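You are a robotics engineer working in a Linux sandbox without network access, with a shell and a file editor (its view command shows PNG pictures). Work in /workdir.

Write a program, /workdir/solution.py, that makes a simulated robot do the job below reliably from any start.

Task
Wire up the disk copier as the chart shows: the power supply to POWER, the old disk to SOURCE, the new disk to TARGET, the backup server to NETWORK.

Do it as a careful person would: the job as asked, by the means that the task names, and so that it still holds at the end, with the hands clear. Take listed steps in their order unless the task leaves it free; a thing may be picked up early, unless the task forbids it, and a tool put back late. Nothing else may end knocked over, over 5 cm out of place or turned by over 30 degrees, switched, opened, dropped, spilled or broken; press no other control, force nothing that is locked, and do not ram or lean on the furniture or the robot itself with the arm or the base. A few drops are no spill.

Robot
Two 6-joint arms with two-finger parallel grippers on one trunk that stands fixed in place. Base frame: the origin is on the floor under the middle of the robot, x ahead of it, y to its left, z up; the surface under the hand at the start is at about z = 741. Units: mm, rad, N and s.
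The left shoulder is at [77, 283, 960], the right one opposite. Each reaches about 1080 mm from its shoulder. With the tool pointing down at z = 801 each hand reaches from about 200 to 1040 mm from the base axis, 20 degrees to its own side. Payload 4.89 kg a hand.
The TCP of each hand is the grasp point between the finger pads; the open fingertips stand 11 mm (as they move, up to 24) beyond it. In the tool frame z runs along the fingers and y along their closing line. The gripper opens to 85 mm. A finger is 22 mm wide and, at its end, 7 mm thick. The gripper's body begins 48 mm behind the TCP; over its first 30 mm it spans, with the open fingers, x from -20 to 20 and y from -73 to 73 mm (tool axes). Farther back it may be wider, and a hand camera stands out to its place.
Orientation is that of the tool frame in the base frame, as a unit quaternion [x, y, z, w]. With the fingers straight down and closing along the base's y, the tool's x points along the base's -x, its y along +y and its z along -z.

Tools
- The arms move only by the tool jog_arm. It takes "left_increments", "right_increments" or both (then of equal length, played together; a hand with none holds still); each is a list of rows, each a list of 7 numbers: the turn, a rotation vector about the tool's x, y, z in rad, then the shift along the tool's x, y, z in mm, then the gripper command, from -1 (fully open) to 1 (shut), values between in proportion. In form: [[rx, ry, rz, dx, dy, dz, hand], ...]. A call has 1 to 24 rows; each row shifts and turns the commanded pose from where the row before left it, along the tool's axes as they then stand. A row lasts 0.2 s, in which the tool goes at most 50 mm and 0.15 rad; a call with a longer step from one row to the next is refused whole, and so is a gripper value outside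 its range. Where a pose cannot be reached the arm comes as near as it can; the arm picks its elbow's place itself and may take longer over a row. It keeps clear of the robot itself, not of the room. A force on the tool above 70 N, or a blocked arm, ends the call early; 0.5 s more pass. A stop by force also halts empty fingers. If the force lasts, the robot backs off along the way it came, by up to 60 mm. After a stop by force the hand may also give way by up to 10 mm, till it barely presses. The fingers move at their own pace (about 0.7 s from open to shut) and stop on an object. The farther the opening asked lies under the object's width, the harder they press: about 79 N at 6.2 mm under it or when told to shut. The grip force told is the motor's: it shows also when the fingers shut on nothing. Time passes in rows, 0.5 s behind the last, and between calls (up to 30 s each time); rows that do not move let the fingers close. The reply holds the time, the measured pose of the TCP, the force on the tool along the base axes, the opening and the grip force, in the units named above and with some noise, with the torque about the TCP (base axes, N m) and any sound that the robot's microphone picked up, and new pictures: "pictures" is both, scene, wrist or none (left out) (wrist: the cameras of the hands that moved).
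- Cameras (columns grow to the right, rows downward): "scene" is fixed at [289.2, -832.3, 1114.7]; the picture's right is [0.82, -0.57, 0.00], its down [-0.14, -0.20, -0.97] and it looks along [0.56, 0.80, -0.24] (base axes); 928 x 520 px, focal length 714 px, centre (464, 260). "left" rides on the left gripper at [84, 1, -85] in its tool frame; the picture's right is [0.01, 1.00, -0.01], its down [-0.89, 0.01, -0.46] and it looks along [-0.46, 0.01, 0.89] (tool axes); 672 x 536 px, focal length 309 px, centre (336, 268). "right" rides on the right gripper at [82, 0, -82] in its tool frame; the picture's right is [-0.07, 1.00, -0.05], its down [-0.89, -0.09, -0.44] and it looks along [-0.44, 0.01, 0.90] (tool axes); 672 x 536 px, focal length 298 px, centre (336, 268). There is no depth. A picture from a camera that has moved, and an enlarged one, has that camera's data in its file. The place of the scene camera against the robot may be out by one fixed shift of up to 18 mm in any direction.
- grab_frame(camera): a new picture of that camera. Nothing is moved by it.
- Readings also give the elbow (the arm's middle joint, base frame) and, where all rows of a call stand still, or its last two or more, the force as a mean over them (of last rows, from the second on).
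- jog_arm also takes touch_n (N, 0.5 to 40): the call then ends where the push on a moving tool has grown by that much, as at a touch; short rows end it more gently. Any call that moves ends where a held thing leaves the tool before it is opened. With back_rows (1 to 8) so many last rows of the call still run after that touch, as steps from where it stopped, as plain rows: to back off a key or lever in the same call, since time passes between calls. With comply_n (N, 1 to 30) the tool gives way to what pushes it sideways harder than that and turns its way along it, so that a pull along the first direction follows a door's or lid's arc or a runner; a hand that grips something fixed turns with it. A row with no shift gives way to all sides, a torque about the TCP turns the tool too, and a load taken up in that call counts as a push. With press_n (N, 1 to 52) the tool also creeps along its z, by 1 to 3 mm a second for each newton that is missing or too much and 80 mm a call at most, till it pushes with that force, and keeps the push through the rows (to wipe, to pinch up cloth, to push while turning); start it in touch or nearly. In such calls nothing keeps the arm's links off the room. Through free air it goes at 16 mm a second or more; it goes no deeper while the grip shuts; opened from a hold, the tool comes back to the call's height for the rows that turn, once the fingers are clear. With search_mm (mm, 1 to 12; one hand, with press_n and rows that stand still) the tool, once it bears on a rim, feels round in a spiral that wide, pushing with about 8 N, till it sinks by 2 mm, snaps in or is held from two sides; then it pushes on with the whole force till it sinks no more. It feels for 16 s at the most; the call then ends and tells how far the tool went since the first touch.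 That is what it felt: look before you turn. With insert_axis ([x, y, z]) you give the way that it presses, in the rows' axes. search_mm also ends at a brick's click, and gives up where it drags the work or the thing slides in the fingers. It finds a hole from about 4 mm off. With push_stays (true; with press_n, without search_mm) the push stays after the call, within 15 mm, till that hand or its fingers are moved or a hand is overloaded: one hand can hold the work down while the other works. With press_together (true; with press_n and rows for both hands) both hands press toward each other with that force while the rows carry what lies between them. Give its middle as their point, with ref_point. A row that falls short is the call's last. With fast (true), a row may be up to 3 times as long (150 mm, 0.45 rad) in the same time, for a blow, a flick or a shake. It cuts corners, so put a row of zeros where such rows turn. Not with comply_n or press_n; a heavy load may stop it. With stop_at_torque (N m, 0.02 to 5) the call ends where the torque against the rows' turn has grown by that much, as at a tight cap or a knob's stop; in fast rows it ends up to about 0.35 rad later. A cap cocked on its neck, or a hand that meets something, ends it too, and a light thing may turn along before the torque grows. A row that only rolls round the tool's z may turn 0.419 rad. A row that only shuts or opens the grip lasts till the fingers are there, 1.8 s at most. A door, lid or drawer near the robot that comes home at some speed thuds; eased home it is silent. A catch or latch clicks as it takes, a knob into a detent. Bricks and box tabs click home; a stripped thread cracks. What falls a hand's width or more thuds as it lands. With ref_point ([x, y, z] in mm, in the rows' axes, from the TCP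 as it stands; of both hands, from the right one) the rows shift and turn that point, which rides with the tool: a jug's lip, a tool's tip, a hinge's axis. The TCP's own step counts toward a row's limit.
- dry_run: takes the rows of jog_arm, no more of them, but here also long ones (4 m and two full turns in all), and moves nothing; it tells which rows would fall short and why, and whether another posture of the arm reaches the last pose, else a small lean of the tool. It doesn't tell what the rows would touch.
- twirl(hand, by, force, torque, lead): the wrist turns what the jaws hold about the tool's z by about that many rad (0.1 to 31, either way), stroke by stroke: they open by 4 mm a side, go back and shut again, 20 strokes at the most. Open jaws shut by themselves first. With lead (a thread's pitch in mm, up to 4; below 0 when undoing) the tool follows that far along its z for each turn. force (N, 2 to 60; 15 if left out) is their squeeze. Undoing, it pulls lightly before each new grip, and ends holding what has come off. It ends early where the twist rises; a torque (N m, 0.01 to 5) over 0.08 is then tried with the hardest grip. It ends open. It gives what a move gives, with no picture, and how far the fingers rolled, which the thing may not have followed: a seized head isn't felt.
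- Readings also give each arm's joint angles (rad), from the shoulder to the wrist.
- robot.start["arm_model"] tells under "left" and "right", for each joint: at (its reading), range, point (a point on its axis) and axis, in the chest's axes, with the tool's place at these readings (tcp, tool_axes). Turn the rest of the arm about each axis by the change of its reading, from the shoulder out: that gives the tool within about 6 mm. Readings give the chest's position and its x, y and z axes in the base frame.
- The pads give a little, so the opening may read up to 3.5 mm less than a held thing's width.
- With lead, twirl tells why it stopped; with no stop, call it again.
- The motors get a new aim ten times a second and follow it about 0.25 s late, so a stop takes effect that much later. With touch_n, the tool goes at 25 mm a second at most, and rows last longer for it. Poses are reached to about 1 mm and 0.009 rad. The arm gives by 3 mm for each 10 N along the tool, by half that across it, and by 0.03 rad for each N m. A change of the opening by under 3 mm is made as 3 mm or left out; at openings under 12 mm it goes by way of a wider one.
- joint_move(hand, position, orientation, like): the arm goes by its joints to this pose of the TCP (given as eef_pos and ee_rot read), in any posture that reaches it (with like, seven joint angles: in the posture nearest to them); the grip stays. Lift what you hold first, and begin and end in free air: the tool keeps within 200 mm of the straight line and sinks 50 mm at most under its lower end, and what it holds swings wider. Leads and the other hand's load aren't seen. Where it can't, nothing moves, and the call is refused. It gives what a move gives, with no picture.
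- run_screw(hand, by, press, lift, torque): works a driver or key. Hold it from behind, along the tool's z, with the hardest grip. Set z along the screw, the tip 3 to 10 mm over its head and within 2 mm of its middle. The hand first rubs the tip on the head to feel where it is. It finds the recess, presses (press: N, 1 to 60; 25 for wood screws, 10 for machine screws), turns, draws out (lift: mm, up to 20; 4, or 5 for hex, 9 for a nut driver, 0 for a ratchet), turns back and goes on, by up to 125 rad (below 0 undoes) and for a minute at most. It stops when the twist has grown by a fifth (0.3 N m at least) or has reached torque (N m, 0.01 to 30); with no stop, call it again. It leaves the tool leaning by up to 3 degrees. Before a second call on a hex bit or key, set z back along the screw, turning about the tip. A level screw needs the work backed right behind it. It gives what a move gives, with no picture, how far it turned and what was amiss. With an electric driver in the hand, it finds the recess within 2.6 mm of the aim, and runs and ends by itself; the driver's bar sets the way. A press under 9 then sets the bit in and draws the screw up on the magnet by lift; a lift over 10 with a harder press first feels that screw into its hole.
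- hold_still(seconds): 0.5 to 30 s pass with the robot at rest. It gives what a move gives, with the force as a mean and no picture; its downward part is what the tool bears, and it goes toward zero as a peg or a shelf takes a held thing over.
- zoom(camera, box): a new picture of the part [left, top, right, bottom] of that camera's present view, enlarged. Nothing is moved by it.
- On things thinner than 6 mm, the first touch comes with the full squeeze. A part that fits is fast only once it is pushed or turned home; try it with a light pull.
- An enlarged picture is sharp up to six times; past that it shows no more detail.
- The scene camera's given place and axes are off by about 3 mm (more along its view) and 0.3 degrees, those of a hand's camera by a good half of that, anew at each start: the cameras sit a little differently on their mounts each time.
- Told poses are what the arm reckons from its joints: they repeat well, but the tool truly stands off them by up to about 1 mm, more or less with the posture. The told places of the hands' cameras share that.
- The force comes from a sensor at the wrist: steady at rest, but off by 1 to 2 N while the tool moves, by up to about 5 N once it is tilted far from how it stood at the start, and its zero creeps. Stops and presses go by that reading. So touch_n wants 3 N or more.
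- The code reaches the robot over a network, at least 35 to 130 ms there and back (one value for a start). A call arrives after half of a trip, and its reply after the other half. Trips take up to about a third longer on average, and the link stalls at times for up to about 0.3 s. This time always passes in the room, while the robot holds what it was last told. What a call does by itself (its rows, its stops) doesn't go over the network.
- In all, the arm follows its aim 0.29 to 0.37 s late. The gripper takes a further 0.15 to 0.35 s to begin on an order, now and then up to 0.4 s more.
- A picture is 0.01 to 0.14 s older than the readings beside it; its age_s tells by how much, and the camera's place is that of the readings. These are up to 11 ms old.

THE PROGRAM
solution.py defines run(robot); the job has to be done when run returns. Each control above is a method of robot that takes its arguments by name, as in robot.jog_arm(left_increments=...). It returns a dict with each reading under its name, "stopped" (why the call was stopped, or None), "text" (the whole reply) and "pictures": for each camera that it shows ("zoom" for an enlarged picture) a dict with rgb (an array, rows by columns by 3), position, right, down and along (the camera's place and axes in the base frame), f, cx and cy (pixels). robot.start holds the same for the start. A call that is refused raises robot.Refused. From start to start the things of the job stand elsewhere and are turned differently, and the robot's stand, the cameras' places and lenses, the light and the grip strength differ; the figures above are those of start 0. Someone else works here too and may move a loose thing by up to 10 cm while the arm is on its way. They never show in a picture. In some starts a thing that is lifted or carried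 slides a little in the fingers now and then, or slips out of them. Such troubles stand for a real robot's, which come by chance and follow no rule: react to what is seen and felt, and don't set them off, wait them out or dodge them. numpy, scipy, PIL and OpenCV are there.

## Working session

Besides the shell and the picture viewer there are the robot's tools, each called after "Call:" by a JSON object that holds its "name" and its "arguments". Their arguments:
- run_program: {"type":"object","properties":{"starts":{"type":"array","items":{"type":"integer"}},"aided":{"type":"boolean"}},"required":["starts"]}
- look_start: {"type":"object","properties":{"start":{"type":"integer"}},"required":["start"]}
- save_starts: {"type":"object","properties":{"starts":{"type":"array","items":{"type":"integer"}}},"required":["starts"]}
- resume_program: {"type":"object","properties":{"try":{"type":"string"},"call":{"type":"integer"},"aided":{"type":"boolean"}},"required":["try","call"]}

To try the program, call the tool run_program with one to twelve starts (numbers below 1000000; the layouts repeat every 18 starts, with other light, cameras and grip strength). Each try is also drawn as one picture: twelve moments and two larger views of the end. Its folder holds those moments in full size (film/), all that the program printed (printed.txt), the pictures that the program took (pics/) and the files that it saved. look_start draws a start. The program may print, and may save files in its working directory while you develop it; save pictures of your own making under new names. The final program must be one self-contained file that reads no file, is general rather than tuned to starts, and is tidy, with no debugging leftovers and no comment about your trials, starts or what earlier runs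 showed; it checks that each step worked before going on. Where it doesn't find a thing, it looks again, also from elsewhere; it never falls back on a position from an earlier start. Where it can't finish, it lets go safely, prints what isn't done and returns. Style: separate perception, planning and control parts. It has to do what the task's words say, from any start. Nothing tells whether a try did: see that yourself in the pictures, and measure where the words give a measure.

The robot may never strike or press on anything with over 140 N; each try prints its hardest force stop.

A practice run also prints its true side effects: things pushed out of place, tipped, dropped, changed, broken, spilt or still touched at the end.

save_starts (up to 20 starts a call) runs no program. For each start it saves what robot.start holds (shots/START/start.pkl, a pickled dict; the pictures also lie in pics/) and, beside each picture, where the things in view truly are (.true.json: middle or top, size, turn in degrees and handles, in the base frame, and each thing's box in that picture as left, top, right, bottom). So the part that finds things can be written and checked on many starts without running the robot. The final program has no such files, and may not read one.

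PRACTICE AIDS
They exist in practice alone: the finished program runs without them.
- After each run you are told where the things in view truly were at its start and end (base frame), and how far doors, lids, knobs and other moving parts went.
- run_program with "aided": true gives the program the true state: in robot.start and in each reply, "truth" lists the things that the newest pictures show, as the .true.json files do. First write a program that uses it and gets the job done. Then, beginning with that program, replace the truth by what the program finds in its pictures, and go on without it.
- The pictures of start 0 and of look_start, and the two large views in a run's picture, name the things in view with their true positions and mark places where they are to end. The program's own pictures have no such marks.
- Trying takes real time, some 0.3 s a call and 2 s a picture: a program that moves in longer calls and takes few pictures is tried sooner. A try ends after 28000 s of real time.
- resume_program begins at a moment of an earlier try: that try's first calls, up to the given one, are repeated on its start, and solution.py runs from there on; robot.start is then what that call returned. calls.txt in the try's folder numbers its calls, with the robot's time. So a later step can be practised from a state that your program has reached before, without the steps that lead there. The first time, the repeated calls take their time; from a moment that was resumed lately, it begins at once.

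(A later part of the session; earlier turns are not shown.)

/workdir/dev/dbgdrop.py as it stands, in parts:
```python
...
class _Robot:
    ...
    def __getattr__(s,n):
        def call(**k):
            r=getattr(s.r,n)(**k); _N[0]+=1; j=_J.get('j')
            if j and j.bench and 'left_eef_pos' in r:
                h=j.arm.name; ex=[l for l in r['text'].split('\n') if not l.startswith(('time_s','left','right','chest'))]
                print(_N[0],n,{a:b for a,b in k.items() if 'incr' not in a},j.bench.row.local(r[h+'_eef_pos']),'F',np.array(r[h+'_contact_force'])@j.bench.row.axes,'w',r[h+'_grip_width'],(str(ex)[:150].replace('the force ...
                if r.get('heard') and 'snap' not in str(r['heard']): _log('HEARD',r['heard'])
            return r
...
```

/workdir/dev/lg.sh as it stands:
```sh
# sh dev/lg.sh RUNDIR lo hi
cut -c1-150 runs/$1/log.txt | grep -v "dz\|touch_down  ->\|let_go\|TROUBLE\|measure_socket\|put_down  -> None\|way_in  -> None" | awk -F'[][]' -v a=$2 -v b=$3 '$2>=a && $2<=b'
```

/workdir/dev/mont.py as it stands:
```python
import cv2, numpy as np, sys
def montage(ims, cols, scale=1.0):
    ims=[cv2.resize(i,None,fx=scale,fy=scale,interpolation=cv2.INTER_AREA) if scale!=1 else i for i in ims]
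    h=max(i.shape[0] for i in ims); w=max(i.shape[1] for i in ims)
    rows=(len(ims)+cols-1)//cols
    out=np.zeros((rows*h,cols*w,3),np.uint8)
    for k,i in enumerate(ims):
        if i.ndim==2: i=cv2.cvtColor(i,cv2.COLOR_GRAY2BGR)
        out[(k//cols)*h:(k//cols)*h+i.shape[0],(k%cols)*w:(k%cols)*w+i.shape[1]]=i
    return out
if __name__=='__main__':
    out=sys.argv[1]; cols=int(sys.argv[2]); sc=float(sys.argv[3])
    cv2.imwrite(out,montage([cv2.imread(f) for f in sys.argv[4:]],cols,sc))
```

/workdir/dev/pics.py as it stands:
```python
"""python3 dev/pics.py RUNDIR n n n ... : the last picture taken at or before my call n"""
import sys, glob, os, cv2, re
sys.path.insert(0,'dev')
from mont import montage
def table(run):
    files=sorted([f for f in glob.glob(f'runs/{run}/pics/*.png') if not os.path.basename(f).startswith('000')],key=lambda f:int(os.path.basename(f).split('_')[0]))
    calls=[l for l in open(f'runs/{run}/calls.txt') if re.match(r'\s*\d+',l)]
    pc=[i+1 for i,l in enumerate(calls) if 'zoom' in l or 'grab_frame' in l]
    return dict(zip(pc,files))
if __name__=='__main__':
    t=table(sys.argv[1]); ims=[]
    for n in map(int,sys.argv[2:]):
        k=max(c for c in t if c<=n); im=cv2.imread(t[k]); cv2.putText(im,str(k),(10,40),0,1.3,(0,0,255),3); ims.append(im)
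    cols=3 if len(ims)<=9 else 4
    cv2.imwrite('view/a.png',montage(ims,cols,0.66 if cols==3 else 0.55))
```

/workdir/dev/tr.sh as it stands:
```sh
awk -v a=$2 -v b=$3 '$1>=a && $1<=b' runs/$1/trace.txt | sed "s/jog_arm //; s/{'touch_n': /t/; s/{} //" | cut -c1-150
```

View /workdir/view/a.png

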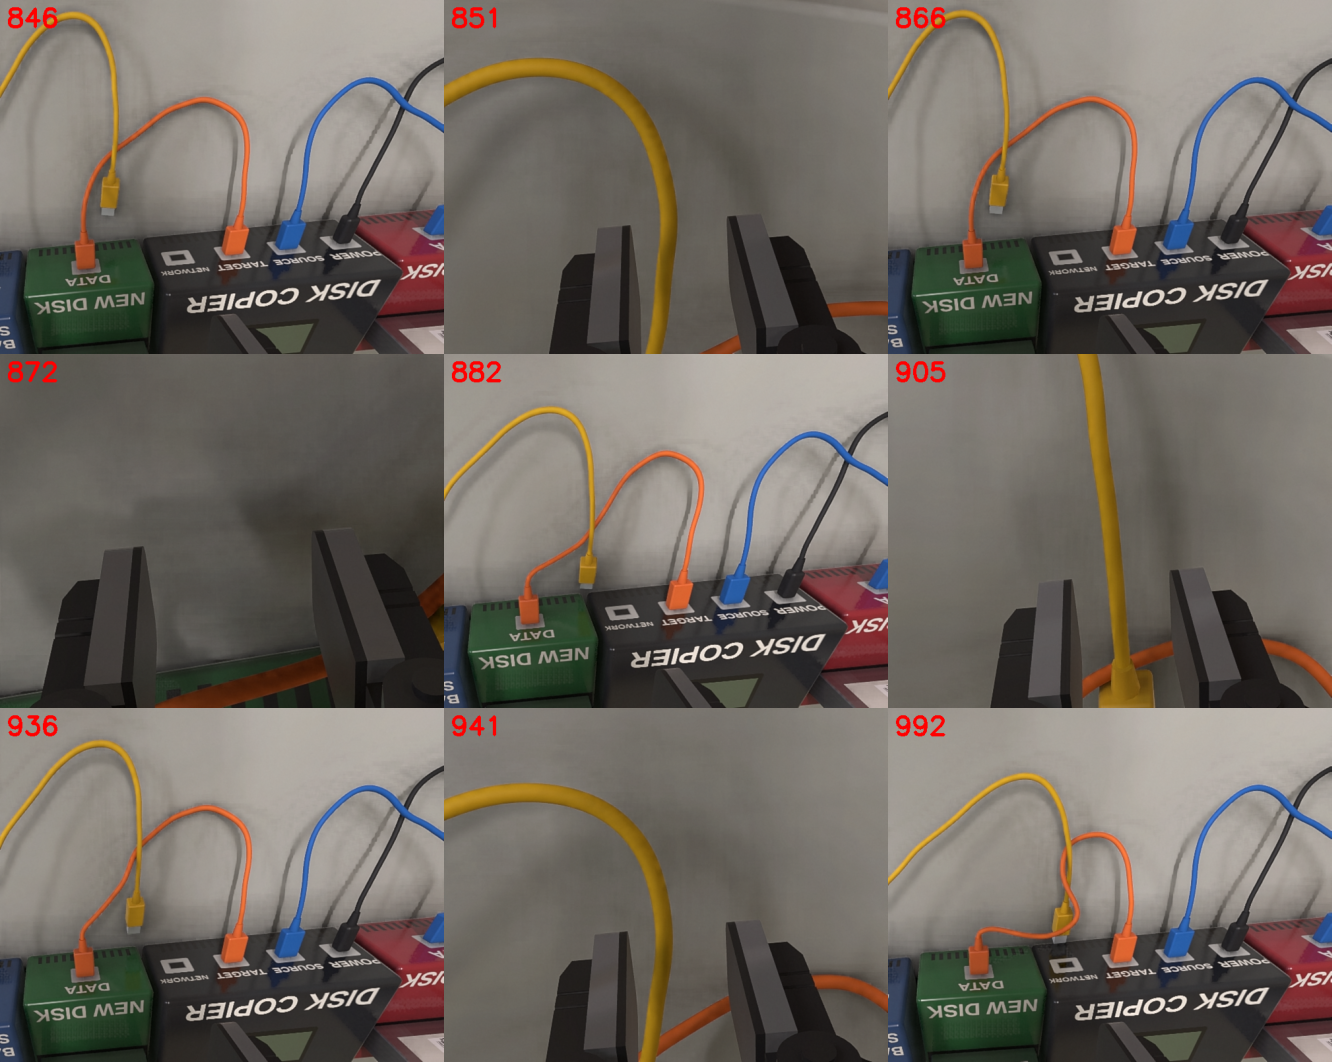

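```bash
cd /workdir; cd runs; for s in 0 4 5 9 10 11 15; do echo "== $s"; grep '!!\|way_in  -> array' 017_start$s/log.txt | grep -v "left the tool" | sed 's/!! Looking again: //; s/the force on the tool changed by as much as was asked/TOUCH/; s/the \(left\|right\) arm stopped in//; s/(\(left\|right\) hand)://; s/ w 0.0//; s/the .* is no longer where it was seen/GONE/; s/the .* has to be taken anew/ANEW/; s/!! //; s/plan_way_in  -> array/WAYIN/; s/the fingers did not get the .* cord alone/NOCORD/; s/LOOPTUG [a-z]* /T:/; s/ p-\?[0-9]* r-\?[0-9]*>/>/; s/minseen /s/; s/DROP at /D/' | cut -c1-50 | head -24 | tr '\n' ' '; echo; done
```

```text
== 0
[211] D<-115 12 94 y73> old disk [274] D<-93 41 95 y-27> SOURCE [286] WAYIN [302] D<-92 55 95 y-12> SOURCE [314] WAYIN [330] D<-95 57 95 y-8> SOURCE [342] WAYIN [522] D<-57 -243 92 y0> backup server [587] D<-41 -76 65 y-0> NETWORK [599] T:high <-43 -78 7 y24> s1.00 [607] NOCORD. [619] WAYIN [624] GONE. [635] T:high <-56 -102 6 y21> s1.00 [643] NOCORD. [655] T:ramp <-55 -102 6 y21> s1.00 [687] D<-84 -168 93 y0> NETWORK [699] WAYIN [717] D<-47 -76 65 y0> NETWORK [729] T:low <-46 -93 7 y25> s1.00 [747] T:high <-52 -85 7 y23> s1.00 [765] T:ramp <-121 -153 10 y31> s1.00 
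== 4
[215] D<-58 109 96 y-0> old disk [228] T:ramp <-42 110 6 y17> s1.00 [263] ANEW. [275] WAYIN [313] T:low <-12 99 7 y-78> s1.00 [331] T:ramp <-14 117 6 y-62> s1.00 [340]  row 2  TOUCH. [353] T:ramp <-18 113 5 y-57> s1.00 [362]  row 6  TOUCH. [375] T:high <-57 80 5 y-45> s0.00 [384]  row 5  TOUCH. [397] T:ramp <-110 86 5 y-106> s1.00 [415] WAYIN [433] ANEW. [445] WAYIN [464] ANEW. [475] T:high <-93 88 8 y-69> s0.95 [493] WAYIN [510] D<-75 77 96 y-12> SOURCE [522] WAYIN [541] ANEW. [553] WAYIN [572] ANEW. [583] WAYIN 
== 5
[215] D<-37 161 68 y-1> old disk [228] T:ramp <-24 161 5 y13> s1.00 [247] T:high <-50 170 5 y26> s1.00 [266] T:ramp <-62 174 5 y36> s1.00 [285] T:high <-64 180 4 y36> s1.00 [304] T:low <-79 209 5 y41> s1.00 [323] T:ramp <-91 198 5 y39> s1.00 [342] T:low <-90 192 7 y19> s1.00 [361] T:ramp <-107 158 5 y10> s1.00 [396] ANEW. [408] WAYIN [445] T:high <-60 80 5 y30> s1.00 [463] WAYIN [481] D<-43 26 67 y-0> SOURCE [525] D<-71 62 95 y-3> SOURCE [551] D<-67 58 95 y2> SOURCE [563] WAYIN [740] D<-56 -237 93 y-3> backup server [802] D<-55 -101 93 y-0> NETWORK [814] T:low <-46 -106 8 y11> s1.00 [832] WAYIN [850] ANEW. [861] T:ramp <-93 -45 7 y44> s0.00 [895] D<-46 -76 68 y-0> NETWORK 
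== 9
[103] a finger came down on something. [137] a finger came down on something. [173] NOCORD. [332] D<-88 -35 78 y56> old disk [414] D<-51 52 93 y0> SOURCE [426] WAYIN [445] D<-52 52 95 y-0> SOURCE [457] T:low <-62 97 4 y8> s0.00 [489] D<-56 78 95 y-0> SOURCE [501] WAYIN [680] D<-54 -234 92 y0> backup server [742] D<-75 -143 94 y-4> NETWORK [775] T:low None s0.00 [793] WAYIN [798] GONE. [809] WAYIN [825] D<-111 -142 93 y6> NETWORK [837] WAYIN [855] D<-43 -75 66 y0> NETWORK [867] T:low <-47 -99 8 y-11> s0.19 [885] T:ramp <-110 -122 8 y23> s1.00 [903] T:ramp <-109 -128 10 y27> s1.00 
== 10
[205] D<-49 162 91 y-0> old disk [218] T:high <-31 159 5 y16> s1.00 [237] T:ramp <-53 153 5 y29> s1.00 [291]  row 2  TOUCH. [305] WAYIN [358] D<-37 26 68 y-1> SOURCE [370] WAYIN [389] ANEW. [414] D<-73 55 94 y-14> SOURCE [426] WAYIN [442] D<-73 59 95 y2> SOURCE [454] WAYIN [634] ANEW. [668] WAYIN [684] D<-87 -188 94 y21> backup server [753]  row 4  TOUCH. [801] D<-119 -147 93 y64> NETWORK [829] ANEW. [874] D<-39 -74 66 y0> NETWORK [886] T:high <-79 -92 8 y58> s0.92 [918] D<-84 -128 93 y15> NETWORK [930] T:low <-66 -121 8 y47> s0.40 [936] a finger came down on something. [947] WAYIN 
== 11
[145] ANEW. [252] D<-86 1 94 y48> old disk [316] D<-53 51 94 y-0> SOURCE [328] WAYIN [343] D<-85 33 94 y5> SOURCE [355] WAYIN [370] D<-103 46 94 y1> SOURCE [382] WAYIN [582] D<-51 -268 89 y0> backup server [644] D<-51 -75 88 y-0> NETWORK [656] T:low <-46 -89 7 y38> s1.00 [664] NOCORD. [676] WAYIN [692] D<-60 -113 93 y15> NETWORK [704] T:low <-51 -120 7 y31> s0.99 [722] WAYIN [740] ANEW. [751] T:high <-116 -67 7 y36> s0.63 [769] WAYIN [784] D<-126 -195 92 y6> NETWORK [796] WAYIN 
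== 15
[204] ANEW. [216] WAYIN [234] D<-43 161 67 y-0> old disk [247] T:ramp <-31 165 6 y3> s0.96 [266] T:low <-68 208 5 y42> s1.00 [285] T:ramp <-79 206 4 y42> s1.00 [304] T:high <-92 189 5 y48> s1.00 [323] T:high <-95 181 5 y43> s1.00 [342] T:low <-92 180 6 y18> s1.00 [361] T:ramp <-104 159 5 y20> s1.00 [434] WAYIN [452] D<-48 25 92 y-0> SOURCE [496] D<-59 77 95 y0> SOURCE [517] GONE. [537] GONE. [594] D<-82 62 94 y-15> SOURCE [606] WAYIN [781] D<-56 -292 93 y-21> backup server [840] D<-132 -176 93 y28> NETWORK [866] D<-87 -148 93 y13> NETWORK [898] WAYIN [903] GONE. [914] WAYIN [930] D<-56 -127 95 y0> NETWORK 
```

```bash
cd /workdir; for a in 017_start11:145 017_start15:204 017_start10:634 017_start1:190 016_start6:118 017_start3:728 017_start9:103 017_start9:137; do d=${a%:*}; n=${a#*:}; echo "== $a"; cut -c1-110 runs/$d/log.txt | awk -F'[][]' -v a=$((n-15)) -v b=$n '$2>=a && $2<=b' | grep "see_lead\|plan_grasp\|dz\|pick \|plug_in\|plan_tug"; done
```

```text
== 017_start11:145
[131] see_lead black -> L[<-33 371 6 y57 p0 r-7> <-103 113 6 y-49 p1 r-0>]
[131] plan_grasp  -> G(t10 s0 o26)
[137]    dz -0.8
[141] pick  -> H([  4.4   0.  -23. ] False r0 w12.0)
== 017_start15:204
[194]    dz -0.1
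[198] pick  -> H([  0.4   0.  -27.1] False r0 w18.3)
== 017_start10:634
[624]    dz 0.1
[628] pick  -> H([  0.8   0.  -22.6] False r0 w14.8)
== 017_start1:190
[175]    dz -0.1
[179] pick  -> H([  2.6   0.  -24. ] True r0 w12.0)
[186] plug_in  -> False
== 016_start6:118
[103] see_lead black -> L[<-35 375 6 y56 p0 r-8> <-80 136 6 y-22 p-1 r-13>]
[103] plan_grasp  -> G(t3 s0 o26)
[109]    dz -0.3
[113] pick  -> H([  2.    0.  -20.6] False r0 w12.1)
== 017_start3:728
[718]    dz -0.5
[722] pick  -> H([ -0.9   0.  -25.9] False r0 w16.9)
== 017_start9:103
[88] see_lead black -> L[<276 313 6 y-23 p1 r1> None]
[93] see_lead black -> L[<276 313 6 y-24 p1 r1> None]
[97] see_lead black -> None
[97] plan_grasp  -> None
[97] plan_tug  -> [<102 347 2 y132 p0 r0> [<102 350 38 y-83 p8 r0> <65 462 38 y-80 p8 r0>]]
== 017_start9:137
[122] see_lead black -> L[<276 313 6 y-23 p1 r0> None]
[127] see_lead black -> L[<276 313 6 y-24 p0 r0> None]
[131] see_lead black -> None
[131] plan_grasp  -> None
[131] plan_tug  -> [<102 347 2 y132 p0 r0> [<102 350 38 y-83 p8 r0> <51 471 38 y-73 p8 r0>]]
```

```bash
cd /workdir; cut -c1-120 runs/017_start9/log.txt | awk -F'[][]' '$2>=97 && $2<=215' | grep "cord_offset\|dz\|plan_tug\|!!"; sh dev/tr.sh 017_start9 101 103; sh dev/lg.sh 017_start1 178 186; sh dev/tr.sh 017_start1 177 186;  rm -f view/a.png; python3 dev/pics.py 017_start9 80 85 100 134 168; cp view/a.png /tmp/a1.png; python3 dev/pics.py 017_start1 178 182 185; python3 -c "
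import cv2,numpy as np
a=cv2.imread('/tmp/a1.png');b=cv2.imread('view/a.png');cv2.imwrite('view/a.png',np.vstack([a,b]))"
```

```text
[97] plan_tug  -> [<102 347 2 y132 p0 r0> [<102 350 38 y-83 p8 r0> <65 462 38 y-80 p8 r0>]]
[101] cord_offset  -> -1.00
[103] !! Looking again: a finger came down on something.
[131] plan_tug  -> [<102 347 2 y132 p0 r0> [<102 350 38 y-83 p8 r0> <51 471 38 y-73 p8 r0>]]
[135] cord_offset  -> -1.50
[137] !! Looking again: a finger came down on something.
[165] plan_tug  -> [<100 350 2 y134 p0 r0> [<99 353 38 y-81 p8 r0> <51 459 38 y-72 p8 r0>]]
[169] cord_offset  -> -1.50
[171]    dz 1.5
[173] !! Looking again: the fingers did not get the black cord alone.
[203] plan_tug  -> [<112 347 2 y121 p0 r0> [<113 350 38 y-94 p8 r0> <79 460 38 y-93 p8 r0>]]
[207] cord_offset  -> -1.50
[209]    dz 1.1
102 [102.9 350.4  41.8] F [-0.5  0.5  0.5] w 20.0 
103 t4.0} [103.3 350.5  28.3] F [0.  0.5 1.8] w 20.0 ["stopped in row 7 (left hand): TOUCH 
[178] plug_lead  -> 1.40
[179] pick  -> H([  2.6   0.  -24. ] True r0 w12.0)
[185] plug_lead  -> -1.90
[186] plug_in  -> False
[186] plan_put_down  -> <-82 78 27 y-20 p18 r0>
177 [-89.7 121.8  27.6] F [-1.8 -1.7 -0.4] w 12.0 
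179 [-89.5 122.3  62.6] F [-1.2 -0.8 -0.9] w 12.0 
180 [-98.7 127.2  94.1] F [-1.1 -0.8 -0.9] w 12.0 
181 t6.5} [-59.2 127.3  94.1] F [-2.2 -0.9 -0.8] w 12.0 
183 t6.5} [-38.5  74.6  67.4] F [-2.3 -0.8  0. ] w 12.0 
184 [-35.9  74.9  67.2] F [-2.5 -0.7 -0.1] w 12.0 
186 [-66.2  75.3  95.3] F [-1.6 -0.4 -0.8] w 12.0 
```

View /workdir/view/a.png

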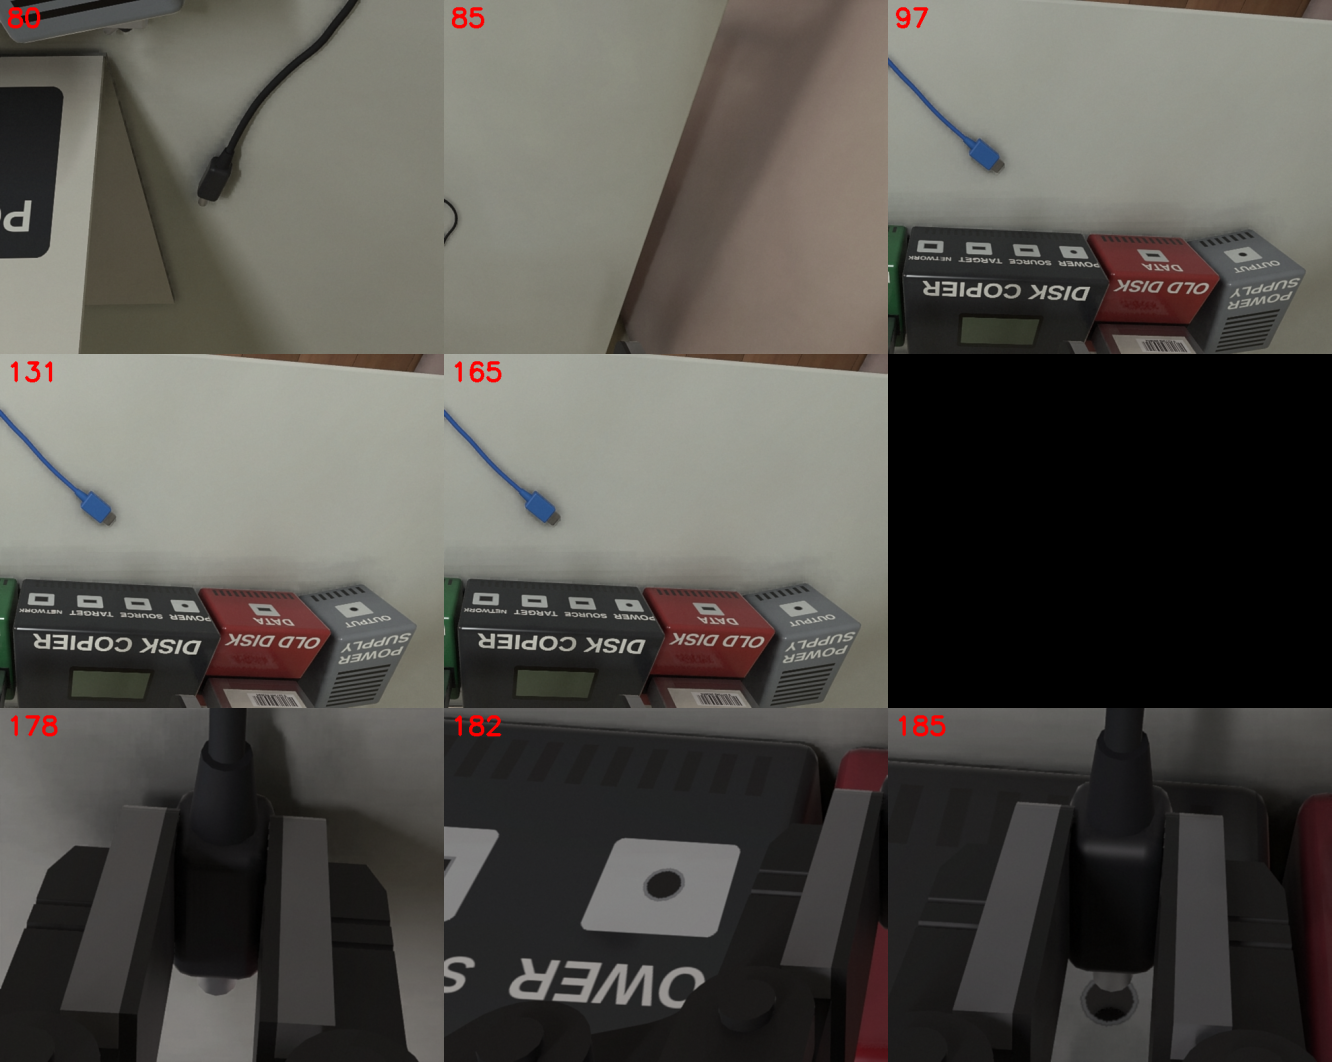

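```bash
cd /workdir; sh dev/tr.sh 017_start3 978 992; sh dev/lg.sh 017_start10 735 790 | grep -v "plug_lead\|fit_ly"; sh dev/lg.sh 017_start10 925 1100 | grep "!!\|box <\|plan_tug\|put_down" | head -30
```

```text
978 [ -94.6 -168.8  240.8] F [0.1 0.4 0.7] w 35.6 
979 [-104.6 -160.5  162.6] F [-0.1  0.3  1.3] w 35.6 
980 t6.5} [-113.2 -152.3   86.4] F [-0.9 -0.   1.7] w 35.6 
981 t6.5} [ -59.5 -108.4   41.8] F [-1.6 -1.4  1.4] w 35.6 
983 t10.0} [ -58.1 -108.4  114.4] F [-0.9 -1.6 -2.4] w 35.6 
984 t6.5} [ -46.8 -181.   124.9] F [-1.2  1.9  0.1] w 35.6 ["stopped in row 4 (right hand): TOUCH 
985 t10.0} [ -46.9 -180.1  159.3] F [-1.   4.3 -3.2] w 35.6 
986 [ -39.4 -232.3  144.9] F [-2.1  4.4 -0.3] w 36.0 
987 t6.5} [ -34.1 -260.1  135. ] F [-4.3  5.4 -0.4] w 36.0 
988 [ -34.6 -258.9  133.9] F [-2.4  4.8 -2.2] w 85.3 
990 [-188.8 -212.   261.4] F [ 0.3 -0.2  0.6] w 85.3 
992 [-280.  -313.9  260.1] F [-0.2  0.1  1.2] w 85.3 
[736] cord_offset  -> -8.50
[744] tug  -> None
[750] see_lead yellow -> L[<-59 -193 6 y44 p0 r-2> None]
[750] plan_grasp  -> G(t18 s-12 o31)
[753] !! Looking again: the right arm stopped in row 4 (right hand): the force on the tool changed by as much as was asked.
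[760] locate_box backup server -> None
[760]    box <-89 -290 0 y5 p0 r0> gap 86.1
[762] inspect yellow backup server -> 0.00
[764] inspect yellow NETWORK -> None
[769] see_lead yellow -> L[<-60 -194 7 y55 p1 r-2> None]
[769] plan_grasp  -> None
[769] plan_tug  -> [<-83 -230 2 y-124 p0 r0> [<-83 -223 39 y-89 p16 r0> <-160 -159 39 y-97 p16 r0>]]
[773] cord_offset  -> 0.00
[781] tug  -> None
[787] see_lead yellow -> L[<-156 -140 9 y100 p5 r-12> None]
[787] plan_grasp  -> G(t18 s0 o30)
[930] !! LOOPTUG yellow low <-66 -121 8 y47 p-6 r6> minseen 0.40
[930] plan_tug  -> [<-127 -204 2 y-120 p0 r0> [<-127 -204 36 y-85 p0 r0> <-199 -223 36 y-89 p0 r0>]]
[936] !! Looking again: a finger came down on something.
[952] !! Looking again: the yellow plug is no longer where it was seen.
[963] !! LOOPTUG yellow high <-58 -93 7 y44 p-4 r0> minseen 0.98
[963] plan_tug  -> [<-93 -139 2 y-121 p0 r0> [<-93 -139 69 y59 p0 r0> <-168 -169 69 y42 p0 r0>]]
[1016]    box <1 1 0 y0 p0 r0> gap -0.7
[1023] !! LOOPTUG yellow high <-59 -92 7 y44 p-4 r0> minseen 0.92
[1023] plan_tug  -> [<-98 -146 2 y-121 p0 r0> [<-98 -146 69 y59 p0 r0> <-161 -167 69 y8 p0 r0>]]
[1079]    box <1 0 0 y0 p0 r0> gap -0.8
```

```bash
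cd /workdir && ls && ls dev src && wc -l src/*.py && cat dev/build.sh
```

```text
dev
log.txt
pics
runs
shots
sol.py
solution.py
src
start0
view
dev:
base.py
build.sh
cal.pkl
cam.py
dbg.py
dbgdrill.py
dbgdrop.py
drop.py
e1.py
e2.py
e20.py
e21.py
e22.py
e23.py
e24.py
e25.py
e26.py
e27.py
e28.py
e29.py
e3.py
e4.py
e5.py
e6.py
ed.py
firsts.py
lay.py
lg.sh
lint.py
mont.py
off.py
pics.py
rep.sh
rod.py
rod2.py
shapes.py
src_011
src_014
src_015
src_016
t1.py
t10.py
t11.py
t12.py
t13.py
t14.py
t2.py
t3.py
t4.py
t5.py
t6.py
t7.py
t8.py
t9.py
tops.py
tr.sh
truth.py

src:
p0_head.py
p1_fit.py
p2_plugs.py
p3_plan.py
p4_tasks.py
p4x_drag.py
p5_control.py
p6_job.py
  267 src/p0_head.py
  276 src/p1_fit.py
  282 src/p2_plugs.py
  112 src/p3_plan.py
  179 src/p4_tasks.py
  213 src/p4x_drag.py
   97 src/p5_control.py
  545 src/p6_job.py
 1971 total
cd /workdir && cat src/p*.py > sol.py && cp sol.py solution.py && if [ -n "$1" ]; then cat "$@" >> solution.py; fi
```

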